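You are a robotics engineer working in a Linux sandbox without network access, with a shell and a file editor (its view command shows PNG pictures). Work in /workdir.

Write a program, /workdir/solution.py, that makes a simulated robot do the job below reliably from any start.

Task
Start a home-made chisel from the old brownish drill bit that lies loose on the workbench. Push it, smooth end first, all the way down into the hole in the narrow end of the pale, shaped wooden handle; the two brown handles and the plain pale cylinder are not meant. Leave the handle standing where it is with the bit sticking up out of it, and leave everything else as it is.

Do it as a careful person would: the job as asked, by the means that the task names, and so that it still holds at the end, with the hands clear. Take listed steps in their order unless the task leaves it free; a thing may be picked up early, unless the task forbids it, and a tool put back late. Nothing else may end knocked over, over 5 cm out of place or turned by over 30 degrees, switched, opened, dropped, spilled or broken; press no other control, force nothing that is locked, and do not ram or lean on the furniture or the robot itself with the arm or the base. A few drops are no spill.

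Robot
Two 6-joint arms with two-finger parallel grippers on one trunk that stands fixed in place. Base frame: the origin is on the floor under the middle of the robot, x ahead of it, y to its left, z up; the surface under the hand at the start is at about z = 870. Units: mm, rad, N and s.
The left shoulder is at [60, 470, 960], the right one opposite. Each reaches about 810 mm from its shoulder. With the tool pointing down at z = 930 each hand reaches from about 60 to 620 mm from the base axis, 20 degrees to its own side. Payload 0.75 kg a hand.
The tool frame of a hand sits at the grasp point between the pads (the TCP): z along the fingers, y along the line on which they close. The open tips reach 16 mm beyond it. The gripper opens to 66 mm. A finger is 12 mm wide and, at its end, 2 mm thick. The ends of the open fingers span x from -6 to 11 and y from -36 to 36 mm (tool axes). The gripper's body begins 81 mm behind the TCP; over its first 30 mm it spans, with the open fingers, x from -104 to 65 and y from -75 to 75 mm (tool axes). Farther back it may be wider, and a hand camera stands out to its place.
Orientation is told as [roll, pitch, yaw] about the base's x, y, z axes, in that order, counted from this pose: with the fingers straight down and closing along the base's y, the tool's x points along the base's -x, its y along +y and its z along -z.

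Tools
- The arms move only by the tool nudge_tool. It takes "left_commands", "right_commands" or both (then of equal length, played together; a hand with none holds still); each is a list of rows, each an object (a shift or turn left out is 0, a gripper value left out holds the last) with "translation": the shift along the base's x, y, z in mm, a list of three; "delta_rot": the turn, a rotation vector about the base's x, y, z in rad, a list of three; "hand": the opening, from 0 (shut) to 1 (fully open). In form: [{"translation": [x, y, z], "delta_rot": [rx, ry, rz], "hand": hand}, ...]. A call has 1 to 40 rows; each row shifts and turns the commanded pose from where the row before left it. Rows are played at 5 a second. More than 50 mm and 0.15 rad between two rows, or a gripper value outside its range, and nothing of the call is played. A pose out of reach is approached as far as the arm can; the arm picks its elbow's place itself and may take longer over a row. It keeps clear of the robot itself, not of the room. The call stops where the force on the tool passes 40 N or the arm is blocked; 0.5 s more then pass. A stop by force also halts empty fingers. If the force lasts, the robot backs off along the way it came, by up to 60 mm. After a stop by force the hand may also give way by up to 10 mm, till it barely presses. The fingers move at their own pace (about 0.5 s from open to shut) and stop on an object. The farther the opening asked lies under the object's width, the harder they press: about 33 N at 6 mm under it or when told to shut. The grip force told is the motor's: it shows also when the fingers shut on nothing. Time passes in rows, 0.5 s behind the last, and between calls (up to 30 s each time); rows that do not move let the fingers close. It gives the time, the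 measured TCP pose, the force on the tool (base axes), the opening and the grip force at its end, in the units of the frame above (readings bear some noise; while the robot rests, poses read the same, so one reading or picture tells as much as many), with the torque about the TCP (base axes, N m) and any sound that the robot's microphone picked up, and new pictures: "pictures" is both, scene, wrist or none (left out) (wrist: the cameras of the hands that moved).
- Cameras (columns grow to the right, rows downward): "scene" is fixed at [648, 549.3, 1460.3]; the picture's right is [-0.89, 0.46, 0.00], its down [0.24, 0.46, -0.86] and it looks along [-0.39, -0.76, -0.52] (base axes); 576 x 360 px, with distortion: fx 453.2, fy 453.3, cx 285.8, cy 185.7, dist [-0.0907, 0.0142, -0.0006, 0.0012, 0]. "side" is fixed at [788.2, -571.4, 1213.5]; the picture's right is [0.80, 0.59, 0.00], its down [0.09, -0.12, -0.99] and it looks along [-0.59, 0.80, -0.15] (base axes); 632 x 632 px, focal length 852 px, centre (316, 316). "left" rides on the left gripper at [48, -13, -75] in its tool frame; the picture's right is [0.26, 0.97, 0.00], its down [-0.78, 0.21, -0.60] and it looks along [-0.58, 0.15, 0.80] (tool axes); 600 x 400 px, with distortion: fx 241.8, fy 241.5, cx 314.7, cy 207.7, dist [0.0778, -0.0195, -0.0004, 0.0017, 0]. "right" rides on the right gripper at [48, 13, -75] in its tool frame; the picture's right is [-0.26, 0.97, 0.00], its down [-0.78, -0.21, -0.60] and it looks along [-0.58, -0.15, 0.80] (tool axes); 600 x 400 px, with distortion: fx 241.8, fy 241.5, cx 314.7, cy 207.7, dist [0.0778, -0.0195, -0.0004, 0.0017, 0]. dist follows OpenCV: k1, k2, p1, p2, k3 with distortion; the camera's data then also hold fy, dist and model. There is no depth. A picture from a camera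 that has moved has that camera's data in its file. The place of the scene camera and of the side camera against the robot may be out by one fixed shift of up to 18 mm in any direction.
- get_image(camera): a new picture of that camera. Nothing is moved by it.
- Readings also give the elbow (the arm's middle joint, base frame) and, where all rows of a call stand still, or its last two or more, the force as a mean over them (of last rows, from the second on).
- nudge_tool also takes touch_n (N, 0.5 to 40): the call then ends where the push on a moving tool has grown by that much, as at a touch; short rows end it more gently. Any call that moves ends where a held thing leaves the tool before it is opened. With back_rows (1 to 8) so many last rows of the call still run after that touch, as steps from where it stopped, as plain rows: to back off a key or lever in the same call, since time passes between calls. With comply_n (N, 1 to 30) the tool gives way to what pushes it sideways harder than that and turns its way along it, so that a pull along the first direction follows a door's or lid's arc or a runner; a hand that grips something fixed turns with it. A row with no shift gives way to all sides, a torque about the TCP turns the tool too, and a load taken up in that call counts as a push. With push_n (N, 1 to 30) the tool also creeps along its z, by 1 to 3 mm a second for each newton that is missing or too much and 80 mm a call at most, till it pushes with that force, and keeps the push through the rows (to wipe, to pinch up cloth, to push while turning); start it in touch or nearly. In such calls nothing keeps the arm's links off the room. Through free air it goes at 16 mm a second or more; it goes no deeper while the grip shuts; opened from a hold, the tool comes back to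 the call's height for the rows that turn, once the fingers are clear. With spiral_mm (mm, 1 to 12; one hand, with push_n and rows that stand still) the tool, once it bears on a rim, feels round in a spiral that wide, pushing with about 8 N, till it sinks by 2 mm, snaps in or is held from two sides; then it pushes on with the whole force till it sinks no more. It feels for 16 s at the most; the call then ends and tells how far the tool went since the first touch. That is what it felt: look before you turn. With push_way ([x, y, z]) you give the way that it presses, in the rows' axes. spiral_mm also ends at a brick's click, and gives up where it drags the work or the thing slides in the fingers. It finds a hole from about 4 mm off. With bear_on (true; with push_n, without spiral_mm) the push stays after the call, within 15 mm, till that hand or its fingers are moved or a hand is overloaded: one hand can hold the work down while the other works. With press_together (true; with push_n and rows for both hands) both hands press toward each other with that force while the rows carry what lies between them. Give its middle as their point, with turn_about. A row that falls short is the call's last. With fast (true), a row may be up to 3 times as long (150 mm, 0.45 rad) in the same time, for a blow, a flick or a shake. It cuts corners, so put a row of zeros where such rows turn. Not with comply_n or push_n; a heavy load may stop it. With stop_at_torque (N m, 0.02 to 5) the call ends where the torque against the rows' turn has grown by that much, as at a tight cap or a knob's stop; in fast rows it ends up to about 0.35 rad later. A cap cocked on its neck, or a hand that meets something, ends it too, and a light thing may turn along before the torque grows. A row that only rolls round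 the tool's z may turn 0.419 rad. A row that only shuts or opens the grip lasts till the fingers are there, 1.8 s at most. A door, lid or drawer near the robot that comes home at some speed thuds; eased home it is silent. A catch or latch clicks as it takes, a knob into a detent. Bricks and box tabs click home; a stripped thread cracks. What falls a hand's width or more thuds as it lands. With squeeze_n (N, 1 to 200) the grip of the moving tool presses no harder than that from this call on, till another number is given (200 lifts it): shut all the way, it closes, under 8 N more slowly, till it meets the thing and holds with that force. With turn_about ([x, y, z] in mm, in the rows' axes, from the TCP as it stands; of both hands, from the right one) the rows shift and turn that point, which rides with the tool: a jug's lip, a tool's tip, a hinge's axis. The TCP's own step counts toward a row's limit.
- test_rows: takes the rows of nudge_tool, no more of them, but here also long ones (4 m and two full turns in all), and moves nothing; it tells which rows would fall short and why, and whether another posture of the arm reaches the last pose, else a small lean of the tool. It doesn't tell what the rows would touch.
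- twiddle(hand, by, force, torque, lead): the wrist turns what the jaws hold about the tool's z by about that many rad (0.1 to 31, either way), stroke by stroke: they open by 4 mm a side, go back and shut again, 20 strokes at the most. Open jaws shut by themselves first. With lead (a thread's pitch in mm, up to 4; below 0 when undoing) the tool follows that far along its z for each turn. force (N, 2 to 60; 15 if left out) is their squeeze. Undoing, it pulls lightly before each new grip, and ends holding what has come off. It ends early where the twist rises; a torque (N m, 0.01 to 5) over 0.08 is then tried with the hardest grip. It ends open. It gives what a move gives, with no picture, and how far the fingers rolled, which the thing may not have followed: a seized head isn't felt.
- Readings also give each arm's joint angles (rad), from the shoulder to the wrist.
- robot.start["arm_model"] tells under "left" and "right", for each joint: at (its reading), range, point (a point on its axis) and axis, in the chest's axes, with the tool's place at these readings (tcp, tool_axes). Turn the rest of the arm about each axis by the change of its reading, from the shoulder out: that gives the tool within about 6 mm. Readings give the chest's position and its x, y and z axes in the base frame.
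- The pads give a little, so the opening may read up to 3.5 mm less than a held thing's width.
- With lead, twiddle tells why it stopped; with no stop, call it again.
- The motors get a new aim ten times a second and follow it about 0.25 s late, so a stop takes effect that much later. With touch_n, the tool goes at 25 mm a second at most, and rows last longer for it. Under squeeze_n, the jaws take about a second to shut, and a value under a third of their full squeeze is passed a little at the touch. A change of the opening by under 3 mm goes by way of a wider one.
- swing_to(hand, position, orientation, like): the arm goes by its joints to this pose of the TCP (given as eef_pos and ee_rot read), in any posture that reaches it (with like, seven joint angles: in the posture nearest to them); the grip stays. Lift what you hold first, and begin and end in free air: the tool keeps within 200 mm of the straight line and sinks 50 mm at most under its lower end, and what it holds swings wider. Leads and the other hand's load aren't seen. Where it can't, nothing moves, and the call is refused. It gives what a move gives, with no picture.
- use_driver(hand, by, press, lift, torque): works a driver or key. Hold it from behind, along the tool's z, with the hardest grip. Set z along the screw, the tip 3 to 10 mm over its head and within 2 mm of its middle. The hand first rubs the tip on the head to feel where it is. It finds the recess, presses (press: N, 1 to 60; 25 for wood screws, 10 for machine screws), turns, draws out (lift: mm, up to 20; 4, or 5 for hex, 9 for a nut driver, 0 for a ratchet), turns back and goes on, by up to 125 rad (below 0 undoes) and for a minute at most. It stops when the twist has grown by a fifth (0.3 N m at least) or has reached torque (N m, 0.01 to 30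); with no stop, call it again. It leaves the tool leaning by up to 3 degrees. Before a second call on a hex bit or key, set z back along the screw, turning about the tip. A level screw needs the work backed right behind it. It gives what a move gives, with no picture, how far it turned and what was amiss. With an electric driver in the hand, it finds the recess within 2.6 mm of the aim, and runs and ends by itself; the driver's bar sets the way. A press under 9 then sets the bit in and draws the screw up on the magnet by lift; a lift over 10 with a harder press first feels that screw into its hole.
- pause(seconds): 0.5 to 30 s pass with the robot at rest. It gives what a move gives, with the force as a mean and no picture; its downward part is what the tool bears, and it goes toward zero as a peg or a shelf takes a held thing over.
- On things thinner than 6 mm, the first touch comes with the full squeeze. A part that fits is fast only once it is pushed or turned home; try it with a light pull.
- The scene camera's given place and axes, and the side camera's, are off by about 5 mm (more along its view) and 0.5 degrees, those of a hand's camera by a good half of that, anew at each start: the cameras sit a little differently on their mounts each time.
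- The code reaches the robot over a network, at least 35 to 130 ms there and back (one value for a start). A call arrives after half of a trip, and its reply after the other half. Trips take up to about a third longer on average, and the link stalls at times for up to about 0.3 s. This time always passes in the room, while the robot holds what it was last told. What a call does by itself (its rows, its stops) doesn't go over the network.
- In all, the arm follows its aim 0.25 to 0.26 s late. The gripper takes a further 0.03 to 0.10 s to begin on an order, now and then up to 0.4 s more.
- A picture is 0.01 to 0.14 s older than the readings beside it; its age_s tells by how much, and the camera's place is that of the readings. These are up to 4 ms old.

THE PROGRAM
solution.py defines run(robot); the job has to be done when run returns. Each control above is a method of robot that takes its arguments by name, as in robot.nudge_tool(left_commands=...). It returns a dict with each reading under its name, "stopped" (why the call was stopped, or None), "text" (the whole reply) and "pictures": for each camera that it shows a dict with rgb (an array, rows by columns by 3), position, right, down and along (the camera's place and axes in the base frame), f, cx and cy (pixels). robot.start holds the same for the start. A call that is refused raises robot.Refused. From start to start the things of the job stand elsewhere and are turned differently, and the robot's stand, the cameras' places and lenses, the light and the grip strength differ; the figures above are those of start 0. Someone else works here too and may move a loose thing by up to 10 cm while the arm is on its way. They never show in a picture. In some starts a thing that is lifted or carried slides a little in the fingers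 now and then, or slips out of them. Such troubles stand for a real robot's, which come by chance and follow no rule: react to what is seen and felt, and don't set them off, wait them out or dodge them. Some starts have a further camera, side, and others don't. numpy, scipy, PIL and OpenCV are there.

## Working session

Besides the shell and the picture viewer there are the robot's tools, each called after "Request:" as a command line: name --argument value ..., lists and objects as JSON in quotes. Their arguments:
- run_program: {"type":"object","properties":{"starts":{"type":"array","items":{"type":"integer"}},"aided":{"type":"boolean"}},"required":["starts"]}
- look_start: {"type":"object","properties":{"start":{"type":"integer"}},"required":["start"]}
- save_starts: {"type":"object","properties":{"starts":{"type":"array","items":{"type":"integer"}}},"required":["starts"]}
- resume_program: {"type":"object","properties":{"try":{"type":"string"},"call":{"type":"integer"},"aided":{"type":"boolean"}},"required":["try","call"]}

Start 0 reads:
time: 0.0
left_eef_pos: [270.9, 105.3, 1155.5]
left_ee_rot: [0.009, 0.005, 0.0]
left_contact_force: [-0.1, 0.7, -0.6]
left_ft_torque: [-0.01, 0.0, -0.02]
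left_opening: 65.9
left_finger_force: 0.0
left_joint angles: [1.045, 0.328, 0.0, 0.792, 0.002, 2.032, 1.045]
left_elbow: [136.3, 339.8, 1227.8]
right_eef_pos: [266.4, -115.4, 1155.1]
right_ee_rot: [-0.011, 0.005, 0.002]
right_contact_force: [-1.0, -1.1, -0.9]
right_ft_torque: [0.02, -0.04, 0.0]
right_opening: 65.8
right_finger_force: 0.1
right_joint angles: [1.044, 0.276, 0.0, 0.876, 0.0, 2.004, 1.042]
right_elbow: [128.2, -350.3, 1230.3]
chest position: [0.1, -0.2, 960.0]
chest axes: [[1.0, 0.0, 0.0], [0.0, 1.0, 0.0], [0.0, 0.0, 1.0]]
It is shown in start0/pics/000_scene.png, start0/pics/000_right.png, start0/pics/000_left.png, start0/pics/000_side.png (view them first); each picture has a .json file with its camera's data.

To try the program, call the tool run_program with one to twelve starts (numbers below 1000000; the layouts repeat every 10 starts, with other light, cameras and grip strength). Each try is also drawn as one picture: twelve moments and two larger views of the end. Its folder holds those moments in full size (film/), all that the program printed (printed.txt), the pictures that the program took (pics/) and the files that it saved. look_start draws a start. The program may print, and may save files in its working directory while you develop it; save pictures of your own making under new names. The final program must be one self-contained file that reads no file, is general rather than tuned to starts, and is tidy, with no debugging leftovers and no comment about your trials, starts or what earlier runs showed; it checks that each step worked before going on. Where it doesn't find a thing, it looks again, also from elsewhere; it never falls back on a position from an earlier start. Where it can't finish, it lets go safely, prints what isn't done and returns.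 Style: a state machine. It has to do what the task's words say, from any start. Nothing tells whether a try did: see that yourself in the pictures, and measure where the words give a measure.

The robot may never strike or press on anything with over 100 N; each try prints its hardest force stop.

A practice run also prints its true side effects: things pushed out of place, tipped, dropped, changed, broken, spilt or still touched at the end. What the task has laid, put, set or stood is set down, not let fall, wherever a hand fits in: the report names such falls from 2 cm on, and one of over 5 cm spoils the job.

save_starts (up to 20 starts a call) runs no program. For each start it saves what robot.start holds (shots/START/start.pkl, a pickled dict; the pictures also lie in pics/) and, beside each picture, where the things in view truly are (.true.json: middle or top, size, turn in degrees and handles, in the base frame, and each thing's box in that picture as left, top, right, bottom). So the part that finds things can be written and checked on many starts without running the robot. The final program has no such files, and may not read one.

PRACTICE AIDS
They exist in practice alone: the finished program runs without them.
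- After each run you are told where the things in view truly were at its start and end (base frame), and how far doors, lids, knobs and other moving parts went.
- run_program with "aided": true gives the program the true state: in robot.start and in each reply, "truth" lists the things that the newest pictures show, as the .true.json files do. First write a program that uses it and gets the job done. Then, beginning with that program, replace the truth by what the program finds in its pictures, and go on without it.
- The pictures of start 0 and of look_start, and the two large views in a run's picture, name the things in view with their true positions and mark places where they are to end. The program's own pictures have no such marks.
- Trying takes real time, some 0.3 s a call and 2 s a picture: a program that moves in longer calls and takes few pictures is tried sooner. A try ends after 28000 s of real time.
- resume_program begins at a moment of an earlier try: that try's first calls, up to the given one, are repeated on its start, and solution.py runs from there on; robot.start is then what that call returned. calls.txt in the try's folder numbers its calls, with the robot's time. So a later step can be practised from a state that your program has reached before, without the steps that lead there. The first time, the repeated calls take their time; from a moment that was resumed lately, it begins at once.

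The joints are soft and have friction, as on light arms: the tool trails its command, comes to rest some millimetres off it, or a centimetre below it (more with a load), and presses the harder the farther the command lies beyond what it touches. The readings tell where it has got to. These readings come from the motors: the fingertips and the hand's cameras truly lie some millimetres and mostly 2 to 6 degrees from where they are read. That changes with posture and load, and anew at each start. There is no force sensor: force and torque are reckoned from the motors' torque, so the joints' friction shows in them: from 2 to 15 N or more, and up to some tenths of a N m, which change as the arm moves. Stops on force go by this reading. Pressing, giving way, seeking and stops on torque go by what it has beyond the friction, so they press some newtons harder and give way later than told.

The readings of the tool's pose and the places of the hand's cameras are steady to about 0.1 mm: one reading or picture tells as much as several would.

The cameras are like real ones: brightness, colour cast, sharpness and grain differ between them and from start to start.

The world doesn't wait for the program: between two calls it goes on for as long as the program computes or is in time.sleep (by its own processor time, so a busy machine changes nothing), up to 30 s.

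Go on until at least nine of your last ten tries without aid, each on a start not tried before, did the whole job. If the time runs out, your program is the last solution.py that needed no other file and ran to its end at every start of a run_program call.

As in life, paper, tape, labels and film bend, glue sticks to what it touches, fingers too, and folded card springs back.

```bash
cd /workdir; ls -laR . | head -50; for f in start0/pics/*.json; do echo $f; cat $f; echo; done; nproc; python3 -c "import cv2, scipy, numpy; print(cv2.__version__, scipy.__version__, numpy.__version__)"
```

```text
.:
total 16
drwxr-xr-x  4 agent agent 4096 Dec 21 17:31 .
drwxr-xr-x 22 root  root  4096 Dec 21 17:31 ..
drwxr-xr-x  2 agent agent 4096 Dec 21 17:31 pics
drwxr-xr-x  3 agent agent 4096 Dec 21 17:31 start0

./pics:
total 8
drwxr-xr-x 2 agent agent 4096 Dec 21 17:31 .
drwxr-xr-x 4 agent agent 4096 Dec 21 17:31 ..

./start0:
total 12
drwxr-xr-x 3 agent agent 4096 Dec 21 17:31 .
drwxr-xr-x 4 agent agent 4096 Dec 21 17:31 ..
drwxr-xr-x 2 agent agent 4096 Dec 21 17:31 pics

./start0/pics:
total 1400
drwxr-xr-x 2 agent agent   4096 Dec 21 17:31 .
drwxr-xr-x 3 agent agent   4096 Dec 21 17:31 ..
-rw-r--r-- 1 agent agent    269 Jan  1  1970 000_left.json
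-rw-r--r-- 1 agent agent 294372 Jan  1  1970 000_left.png
-rw-r--r-- 1 agent agent    278 Jan  1  1970 000_right.json
-rw-r--r-- 1 agent agent 297342 Jan  1  1970 000_right.png
-rw-r--r-- 1 agent agent    273 Jan  1  1970 000_scene.json
-rw-r--r-- 1 agent agent 289621 Jan  1  1970 000_scene.png
-rw-r--r-- 1 agent agent    196 Jan  1  1970 000_side.json
-rw-r--r-- 1 agent agent 523362 Jan  1  1970 000_side.png
start0/pics/000_left.json
{"position": [223.6, 92.1, 1230.1], "right": [-0.2555, 0.9668, 0.01], "down": [0.778, 0.1994, 0.5959], "along": [0.5741, 0.16, -0.8031], "f": 241.8, "cx": 314.7, "cy": 207.7, "fy": 241.5, "dist": [0.0778, -0.0195, -0.0004, 0.0017, 0], "model": "radial", "age_s": 0.019}
start0/pics/000_right.json
{"position": [218.2, -101.6, 1229.0], "right": [0.2556, 0.9668, -0.0111], "down": [0.7776, -0.1989, 0.5965], "along": [0.5744, -0.1611, -0.8026], "f": 241.8, "cx": 314.7, "cy": 207.7, "fy": 241.5, "dist": [0.0778, -0.0195, -0.0004, 0.0017, 0], "model": "radial", "age_s": 0.039}
start0/pics/000_scene.json
{"position": [648.0, 549.3, 1460.3], "right": [-0.8894, 0.4571, 0.0], "down": [0.2364, 0.46, -0.8559], "along": [-0.3913, -0.7612, -0.5172], "f": 453.2, "cx": 285.8, "cy": 185.7, "fy": 453.3, "dist": [-0.0907, 0.0142, -0.0006, 0.0012, 0], "model": "radial", "age_s": 0.025}
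start0/pics/000_side.json
{"position": [788.2, -571.4, 1213.5], "right": [0.8049, 0.5934, 0.0], "down": [0.0861, -0.1168, -0.9894], "along": [-0.5871, 0.7964, -0.1451], "f": 851.7, "cx": 316.0, "cy": 316.0, "age_s": 0.039}
2
4.12.0 1.16.1 2.3.5
```

View /workdir/start0/pics/000_scene.png

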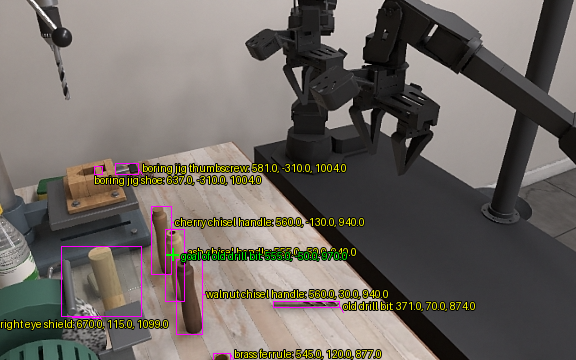

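View /workdir/start0/pics/000_right.png

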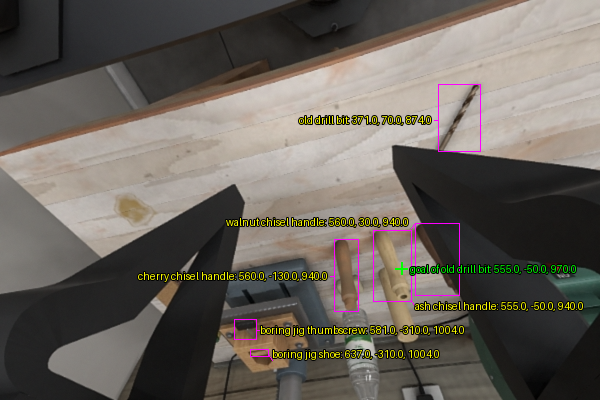

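View /workdir/start0/pics/000_left.png

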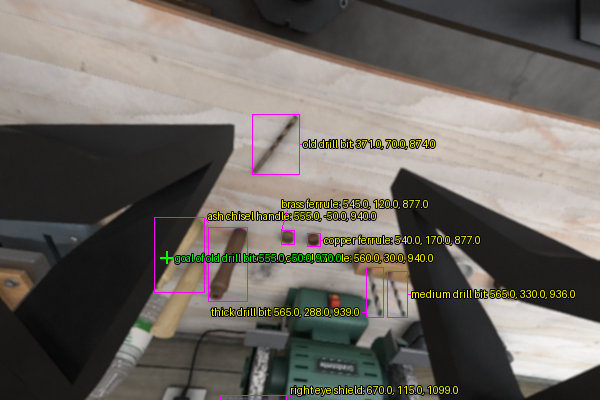

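View /workdir/start0/pics/000_side.png

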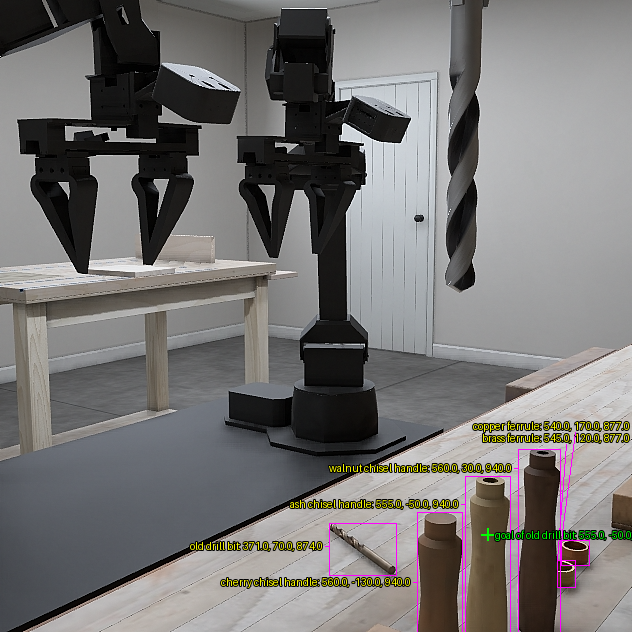

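Request:
save_starts --starts '[0,1,2,3,4,5,6,7,8,9,10,11,12,13,14,15,16,17,18,19]'

```text
shots/0: start.pkl, pics/000_scene.true.json, pics/000_right.true.json, pics/000_left.true.json, pics/000_side.true.json
shots/1: start.pkl, pics/000_scene.true.json, pics/000_right.true.json, pics/000_left.true.json, pics/000_side.true.json
shots/2: start.pkl, pics/000_scene.true.json, pics/000_right.true.json, pics/000_left.true.json, pics/000_side.true.json
shots/3: start.pkl, pics/000_scene.true.json, pics/000_right.true.json, pics/000_left.true.json, pics/000_side.true.json
shots/4: start.pkl, pics/000_scene.true.json, pics/000_right.true.json, pics/000_left.true.json, pics/000_side.true.json
shots/5: start.pkl, pics/000_scene.true.json, pics/000_right.true.json, pics/000_left.true.json, pics/000_side.true.json
shots/6: start.pkl, pics/000_scene.true.json, pics/000_right.true.json, pics/000_left.true.json, pics/000_side.true.json
shots/7: start.pkl, pics/000_scene.true.json, pics/000_right.true.json, pics/000_left.true.json, pics/000_side.true.json
shots/8: start.pkl, pics/000_scene.true.json, pics/000_right.true.json, pics/000_left.true.json, pics/000_side.true.json
shots/9: start.pkl, pics/000_scene.true.json, pics/000_right.true.json, pics/000_left.true.json, pics/000_side.true.json
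shots/10: start.pkl, pics/000_scene.true.json, pics/000_right.true.json, pics/000_left.true.json, pics/000_side.true.json
shots/11: start.pkl, pics/000_scene.true.json, pics/000_right.true.json, pics/000_left.true.json, pics/000_side.true.json
shots/12: start.pkl, pics/000_scene.true.json, pics/000_right.true.json, pics/000_left.true.json, pics/000_side.true.json
shots/13: start.pkl, pics/000_scene.true.json, pics/000_right.true.json, pics/000_left.true.json, pics/000_side.true.json
shots/14: start.pkl, pics/000_scene.true.json, pics/000_right.true.json, pics/000_left.true.json, pics/000_side.true.json
shots/15: start.pkl, pics/000_scene.true.json, pics/000_right.true.json, pics/000_left.true.json, pics/000_side.true.json
shots/16: start.pkl, pics/000_scene.true.json, pics/000_right.true.json, pics/000_left.true.json, pics/000_side.true.json
shots/17: start.pkl, pics/000_scene.true.json, pics/000_right.true.json, pics/000_left.true.json, pics/000_side.true.json
shots/18: start.pkl, pics/000_scene.true.json, pics/000_right.true.json, pics/000_left.true.json, pics/000_side.true.json
shots/19: start.pkl, pics/000_scene.true.json, pics/000_right.true.json, pics/000_left.true.json, pics/000_side.true.json
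```

```bash
cd /workdir; ls shots/0 shots/0/pics; for f in shots/0/pics/*.true.json; do echo $f; cat $f; echo; done; python3 -c "
import pickle
d=pickle.load(open('shots/0/start.pkl','rb'))
for k,v in d.items():
    if k=='pictures':
        for c,p in v.items(): print(c,{a:(b if a!='rgb' else b.shape) for a,b in p.items()})
    else: print(k,repr(v))
"
```

```text
shots/0:
pics
start.pkl

shots/0/pics:
000_left.json
000_left.png
000_left.true.json
000_right.json
000_right.png
000_right.true.json
000_scene.json
000_scene.png
000_scene.true.json
000_side.json
000_side.png
000_side.true.json
shots/0/pics/000_left.true.json
{"time_s": 0.0, "things": [{"name": "old drill bit", "centre": [371.0, 70.0, 874.0], "size": [114.0, 8.0, 8.0], "yaw": -27.0, "tilt": 0, "foot_top_z": [870.0, 878.0], "box": [252, 114, 299, 174]}, {"name": "ash chisel handle bore", "top": [555.0, -50.0, 970.0], "size": [10.0, 10.0], "yaw": -90.0}, {"name": "cherry chisel handle", "centre": [560.0, -130.0, 940.0], "size": [29.0, 29.0, 140.0], "yaw": -90.0, "tilt": 0, "foot_top_z": [870.0, 1010.0]}, {"name": "walnut chisel handle", "centre": [560.0, 30.0, 940.0], "size": [29.0, 29.0, 140.0], "yaw": -90.0, "tilt": 0, "foot_top_z": [870.0, 1010.0], "box": [208, 227, 247, 301]}, {"name": "ash chisel handle", "centre": [555.0, -50.0, 940.0], "size": [29.0, 29.0, 140.0], "yaw": -90.0, "tilt": 0, "foot_top_z": [870.0, 1010.0], "box": [154, 217, 204, 292]}, {"name": "brass ferrule", "centre": [545.0, 120.0, 877.0], "size": [24.0, 23.0, 14.0], "yaw": -90.0, "tilt": 0, "foot_top_z": [870.0, 883.0], "box": [281, 230, 294, 244]}, {"name": "copper ferrule", "centre": [540.0, 170.0, 877.0], "size": [24.0, 23.0, 14.0], "yaw": -90.0, "tilt": 0, "foot_top_z": [870.0, 883.0], "box": [307, 233, 320, 246]}, {"name": "right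 eye shield", "centre": [670.0, 115.0, 1099.0], "handles": [[638.0, 115.0, 1099.0]], "moves": "turns", "axis": [0.0, 1.0, 0.0], "pivot": [708.0, 115.0, 1098.0], "now": -0.0, "shut_open": [0.0, 70.0], "box": [220, 395, 286, 417]}, {"name": "boring jig thumbscrew", "centre": [581.0, -310.0, 1004.0], "handles": [[568.0, -310.0, 1004.0]], "moves": "turns", "axis": [1.0, 0.0, 0.0], "pivot": [606.0, -310.0, 1004.0], "now": 0.0, "shut_open": [0.0, 900.0]}, {"name": "thick drill bit", "centre": [565.0, 288.0, 939.0], "size": [127.0, 9.0, 10.0], "yaw": 124.0, "tilt": 90, "foot_top_z": [876.0, 1003.0], "box": [366, 267, 383, 317]}, {"name": "medium drill bit", "centre": [565.0, 330.0, 936.0], "size": [121.0, 8.0, 8.0], "yaw": 93.0, "tilt": 90, "foot_top_z": [876.0, 997.0], "box": [387, 271, 407, 317]}, {"name": "boring jig shoe", "centre": [637.0, -310.0, 1004.0], "moves": "slides", "axis": [1.0, 0.0, 0.0], "now": 0.0, "shut_open": [0.0, 5.0]}]}
shots/0/pics/000_right.true.json
{"time_s": 0.0, "things": [{"name": "old drill bit", "centre": [371.0, 70.0, 874.0], "size": [114.0, 8.0, 8.0], "yaw": -27.0, "tilt": 0, "foot_top_z": [870.0, 878.0], "box": [438, 84, 480, 151]}, {"name": "ash chisel handle bore", "top": [555.0, -50.0, 970.0], "size": [10.0, 10.0], "yaw": -90.0}, {"name": "cherry chisel handle", "centre": [560.0, -130.0, 940.0], "size": [29.0, 29.0, 140.0], "yaw": -90.0, "tilt": 0, "foot_top_z": [870.0, 1010.0], "box": [334, 239, 358, 311]}, {"name": "walnut chisel handle", "centre": [560.0, 30.0, 940.0], "size": [29.0, 29.0, 140.0], "yaw": -90.0, "tilt": 0, "foot_top_z": [870.0, 1010.0], "box": [415, 223, 459, 295]}, {"name": "ash chisel handle", "centre": [555.0, -50.0, 940.0], "size": [29.0, 29.0, 140.0], "yaw": -90.0, "tilt": 0, "foot_top_z": [870.0, 1010.0], "box": [373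, 230, 411, 301]}, {"name": "brass ferrule", "centre": [545.0, 120.0, 877.0], "size": [24.0, 23.0, 14.0], "yaw": -90.0, "tilt": 0, "foot_top_z": [870.0, 883.0]}, {"name": "copper ferrule", "centre": [540.0, 170.0, 877.0], "size": [24.0, 23.0, 14.0], "yaw": -90.0, "tilt": 0, "foot_top_z": [870.0, 883.0]}, {"name": "right eye shield", "centre": [670.0, 115.0, 1099.0], "handles": [[638.0, 115.0, 1099.0]], "moves": "turns", "axis": [0.0, 1.0, 0.0], "pivot": [708.0, 115.0, 1098.0], "now": -0.0, "shut_open": [0.0, 70.0]}, {"name": "boring jig thumbscrew", "centre": [581.0, -310.0, 1004.0], "handles": [[568.0, -310.0, 1004.0]], "moves": "turns", "axis": [1.0, 0.0, 0.0], "pivot": [606.0, -310.0, 1004.0], "now": 0.0, "shut_open": [0.0, 900.0], "box": [234, 319, 256, 339]}, {"name": "thick drill bit", "centre": [565.0, 288.0, 939.0], "size": [127.0, 9.0, 10.0], "yaw": 124.0, "tilt": 90, "foot_top_z": [876.0, 1003.0]}, {"name": "medium drill bit", "centre": [565.0, 330.0, 936.0], "size": [121.0, 8.0, 8.0], "yaw": 93.0, "tilt": 90, "foot_top_z": [876.0, 997.0]}, {"name": "boring jig shoe", "centre": [637.0, -310.0, 1004.0], "moves": "slides", "axis": [1.0, 0.0, 0.0], "now": 0.0, "shut_open": [0.0, 5.0], "box": [250, 349, 268, 356]}]}
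shots/0/pics/000_scene.true.json
{"time_s": 0.0, "things": [{"name": "old drill bit", "centre": [371.0, 70.0, 874.0], "size": [114.0, 8.0, 8.0], "yaw": -27.0, "tilt": 0, "foot_top_z": [870.0, 878.0], "box": [273, 301, 339, 307]}, {"name": "ash chisel handle bore", "top": [555.0, -50.0, 970.0], "size": [10.0, 10.0], "yaw": -90.0}, {"name": "cherry chisel handle", "centre": [560.0, -130.0, 940.0], "size": [29.0, 29.0, 140.0], "yaw": -90.0, "tilt": 0, "foot_top_z": [870.0, 1010.0], "box": [151, 206, 171, 274]}, {"name": "walnut chisel handle", "centre": [560.0, 30.0, 940.0], "size": [29.0, 29.0, 140.0], "yaw": -90.0, "tilt": 0, "foot_top_z": [870.0, 1010.0], "box": [176, 259, 202, 334]}, {"name": "ash chisel handle", "centre": [555.0, -50.0, 940.0], "size": [29.0, 29.0, 140.0], "yaw": -90.0, "tilt": 0, "foot_top_z": [870.0, 1010.0], "box": [165, 229, 184, 301]}, {"name": "brass ferrule", "centre": [545.0, 120.0, 877.0], "size": [24.0, 23.0, 14.0], "yaw": -90.0, "tilt": 0, "foot_top_z": [870.0, 883.0], "box": [213, 353, 230, 372]}, {"name": "copper ferrule", "centre": [540.0, 170.0, 877.0], "size": [24.0, 23.0, 14.0], "yaw": -90.0, "tilt": 0, "foot_top_z": [870.0, 883.0]}, {"name": "right eye shield", "centre": [670.0, 115.0, 1099.0], "handles": [[638.0, 115.0, 1099.0]], "moves": "turns", "axis": [0.0, 1.0, 0.0], "pivot": [708.0, 115.0, 1098.0], "now": -0.0, "shut_open": [0.0, 70.0], "box": [61, 246, 141, 316]}, {"name": "boring jig thumbscrew", "centre": [581.0, -310.0, 1004.0], "handles": [[568.0, -310.0, 1004.0]], "moves": "turns", "axis": [1.0, 0.0, 0.0], "pivot": [606.0, -310.0, 1004.0], "now": 0.0, "shut_open": [0.0, 900.0], "box": [115, 163, 138, 174]}, {"name": "thick drill bit", "centre": [565.0, 288.0, 939.0], "size": [127.0, 9.0, 10.0], "yaw": 124.0, "tilt": 90, "foot_top_z":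 [876.0, 1003.0]}, {"name": "medium drill bit", "centre": [565.0, 330.0, 936.0], "size": [121.0, 8.0, 8.0], "yaw": 93.0, "tilt": 90, "foot_top_z": [876.0, 997.0]}, {"name": "boring jig shoe", "centre": [637.0, -310.0, 1004.0], "moves": "slides", "axis": [1.0, 0.0, 0.0], "now": 0.0, "shut_open": [0.0, 5.0], "box": [94, 166, 102, 174]}]}
shots/0/pics/000_side.true.json
{"time_s": 0.0, "things": [{"name": "old drill bit", "centre": [371.0, 70.0, 874.0], "size": [114.0, 8.0, 8.0], "yaw": -27.0, "tilt": 0, "foot_top_z": [870.0, 878.0], "box": [329, 523, 396, 575]}, {"name": "ash chisel handle bore", "top": [555.0, -50.0, 970.0], "size": [10.0, 10.0], "yaw": -90.0}, {"name": "cherry chisel handle", "centre": [560.0, -130.0, 940.0], "size": [29.0, 29.0, 140.0], "yaw": -90.0, "tilt": 0, "foot_top_z": [870.0, 1010.0], "box": [417, 512, 462, 632]}, {"name": "walnut chisel handle", "centre": [560.0, 30.0, 940.0], "size": [29.0, 29.0, 140.0], "yaw": -90.0, "tilt": 0, "foot_top_z": [870.0, 1010.0], "box": [518, 449, 560, 632]}, {"name": "ash chisel handle", "centre": [555.0, -50.0, 940.0], "size": [29.0, 29.0, 140.0], "yaw": -90.0, "tilt": 0, "foot_top_z": [870.0, 1010.0], "box": [465, 476, 510, 632]}, {"name": "brass ferrule", "centre": [545.0, 120.0, 877.0], "size": [24.0, 23.0, 14.0], "yaw": -90.0, "tilt": 0, "foot_top_z": [870.0, 883.0], "box": [557, 560, 575, 587]}, {"name": "copper ferrule", "centre": [540.0, 170.0, 877.0], "size": [24.0, 23.0, 14.0], "yaw": -90.0, "tilt": 0, "foot_top_z": [870.0, 883.0], "box": [561, 540, 589, 565]}, {"name": "right eye shield", "centre": [670.0, 115.0, 1099.0], "handles": [[638.0, 115.0, 1099.0]], "moves": "turns", "axis": [0.0, 1.0, 0.0], "pivot": [708.0, 115.0, 1098.0], "now": -0.0, "shut_open": [0.0, 70.0]}, {"name": "boring jig thumbscrew",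 "centre": [581.0, -310.0, 1004.0], "handles": [[568.0, -310.0, 1004.0]], "moves": "turns", "axis": [1.0, 0.0, 0.0], "pivot": [606.0, -310.0, 1004.0], "now": 0.0, "shut_open": [0.0, 900.0]}, {"name": "thick drill bit", "centre": [565.0, 288.0, 939.0], "size": [127.0, 9.0, 10.0], "yaw": 124.0, "tilt": 90, "foot_top_z": [876.0, 1003.0]}, {"name": "medium drill bit", "centre": [565.0, 330.0, 936.0], "size": [121.0, 8.0, 8.0], "yaw": 93.0, "tilt": 90, "foot_top_z": [876.0, 997.0]}, {"name": "boring jig shoe", "centre": [637.0, -310.0, 1004.0], "moves": "slides", "axis": [1.0, 0.0, 0.0], "now": 0.0, "shut_open": [0.0, 5.0]}]}
stopped None
text 'time: 0.0\nleft_eef_pos: [270.9, 105.3, 1155.5]\nleft_ee_rot: [0.009, 0.005, 0.0]\nleft_contact_force: [-0.1, 0.7, -0.6]\nleft_ft_torque: [-0.01, 0.0, -0.02]\nleft_opening: 65.9\nleft_finger_force: 0.0\nleft_joint angles: [1.045, 0.328, 0.0, 0.792, 0.002, 2.032, 1.045]\nleft_elbow: [136.3, 339.8, 1227.8]\nright_eef_pos: [266.4, -115.4, 1155.1]\nright_ee_rot: [-0.011, 0.005, 0.002]\nright_contact_force: [-1.0, -1.1, -0.9]\nright_ft_torque: [0.02, -0.04, 0.0]\nright_opening: 65.8\nright_finger_force: 0.1\nright_joint angles: [1.044, 0.276, 0.0, 0.876, 0.0, 2.004, 1.042]\nright_elbow: [128.2, -350.3, 1230.3]\nchest position: [0.1, -0.2, 960.0]\nchest axes: [[1.0, 0.0, 0.0], [0.0, 1.0, 0.0], [0.0, 0.0, 1.0]]'
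time 0.0
left_eef_pos [270.9, 105.3, 1155.5]
left_ee_rot [0.009, 0.005, 0.0]
left_contact_force [-0.1, 0.7, -0.6]
left_ft_torque [-0.01, 0.0, -0.02]
left_opening 65.9
left_finger_force 0.0
left_joint angles [1.045, 0.328, 0.0, 0.792, 0.002, 2.032, 1.045]
left_elbow [136.3, 339.8, 1227.8]
right_eef_pos [266.4, -115.4, 1155.1]
right_ee_rot [-0.011, 0.005, 0.002]
right_contact_force [-1.0, -1.1, -0.9]
right_ft_torque [0.02, -0.04, 0.0]
right_opening 65.8
right_finger_force 0.1
right_joint angles [1.044, 0.276, 0.0, 0.876, 0.0, 2.004, 1.042]
right_elbow [128.2, -350.3, 1230.3]
chest position [0.1, -0.2, 960.0]
chest axes [[1.0, 0.0, 0.0], [0.0, 1.0, 0.0], [0.0, 0.0, 1.0]]
scene {'position': array([ 648. ,  549.3, 1460.3]), 'right': array([-0.8894,  0.4571,  0.    ]), 'down': array([ 0.2364,  0.46  , -0.8559]), 'along': array([-0.3913, -0.7612, -0.5172]), 'f': 453.2, 'cx': 285.8, 'cy': 185.7, 'fy': 453.3, 'dist': array([-0.0907,  0.0142, -0.0006,  0.0012,  0.    ]), 'model': 'radial', 'age_s': 0.025, 'rgb': (360, 576, 3)}
right {'position': array([ 218.2, -101.6, 1229. ]), 'right': array([ 0.2556,  0.9668, -0.0111]), 'down': array([ 0.7776, -0.1989,  0.5965]), 'along': array([ 0.5744, -0.1611, -0.8026]), 'f': 241.8, 'cx': 314.7, 'cy': 207.7, 'fy': 241.5, 'dist': array([ 0.0778, -0.0195, -0.0004,  0.0017,  0.    ]), 'model': 'radial', 'age_s': 0.039, 'rgb': (400, 600, 3)}
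left {'position': array([ 223.6,   92.1, 1230.1]), 'right': array([-0.2555,  0.9668,  0.01  ]), 'down': array([0.778 , 0.1994, 0.5959]), 'along': array([ 0.5741,  0.16  , -0.8031]), 'f': 241.8, 'cx': 314.7, 'cy': 207.7, 'fy': 241.5, 'dist': array([ 0.0778, -0.0195, -0.0004,  0.0017,  0.    ]), 'model': 'radial', 'age_s': 0.019, 'rgb': (400, 600, 3)}
side {'position': array([ 788.2, -571.4, 1213.5]), 'right': array([0.8049, 0.5934, 0.    ]), 'down': array([ 0.0861, -0.1168, -0.9894]), 'along': array([-0.5871,  0.7964, -0.1451]), 'f': 851.7, 'cx': 316.0, 'cy': 316.0, 'age_s': 0.039, 'rgb': (632, 632, 3)}
arm_model {'left': {'at': [1.04632, 0.32899, 0.0, 0.79203, 0.00105, 2.03174, 1.04615], 'range': [[-3.05433, 3.05433], [-1.81514, 1.22173], [0.0, 0.0], [0.03491, 3.10669], [-3.05433, 3.05433], [-1.8326, 2.19911], [-3.05433, 3.05433]], 'point': [[60.0, 470.0, -48.0], [60.0, 470.0, 0.0], [60.0, 470.0, 0.0], [136.8, 337.3, 264.7], [226.9, 181.5, 351.7], [272.0, 103.5, 395.1], [271.4, 104.5, 290.4]], 'axis': [[0.0, 0.0, -1.0], [0.8656, 0.5008, 0.0], [0.0, 0.0, 0.0], [0.8656, 0.5008, 0.0], [-0.451, 0.7794, -0.4349], [0.8658, 0.5004, -0.001], [0.0064, -0.0091, 0.9999]], 'slides': [False, False, False, False, False, False, False], 'tcp': [270.8, 105.3, 195.4], 'tool_axes': [[-1.0, -0.0001, 0.0056], [-0.0001, 1.0, 0.0091], [-0.0056, 0.0091, -0.9999]]}, 'right': {'at': [1.04406, 0.27489, 0.0, 0.87581, -0.00017, 2.00346, 1.04231], 'range': [[-3.05433, 3.05433], [-1.81514, 1.22173], [0.0, 0.0], [0.03491, 3.10669], [-3.05433, 3.05433], [-1.8326, 2.19911], [-3.05433, 3.05433]], 'point': [[60.0, -470.0, -48.1], [60.0, -470.0, 0.0], [60.0, -470.0, 0.0], [129.7, -350.0, 272.6], [221.5, -192.2, 354.1], [267.4, -113.2, 394.9], [266.8, -114.4, 290.2]], 'axis': [[0.0, 0.0, 1.0], [-0.8645, 0.5027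, 0.0], [0.0, 0.0, 0.0], [-0.8645, 0.5027, 0.0], [0.459, 0.7893, 0.4078], [-0.8645, 0.5027, -0.0001], [-0.0062, -0.0109, -0.9999]], 'slides': [False, False, False, False, False, False, False], 'tcp': [266.3, -115.4, 195.2], 'tool_axes': [[-1.0, -0.0009, 0.0054], [-0.001, 0.9999, -0.0109], [-0.0054, -0.0109, -0.9999]]}}
```

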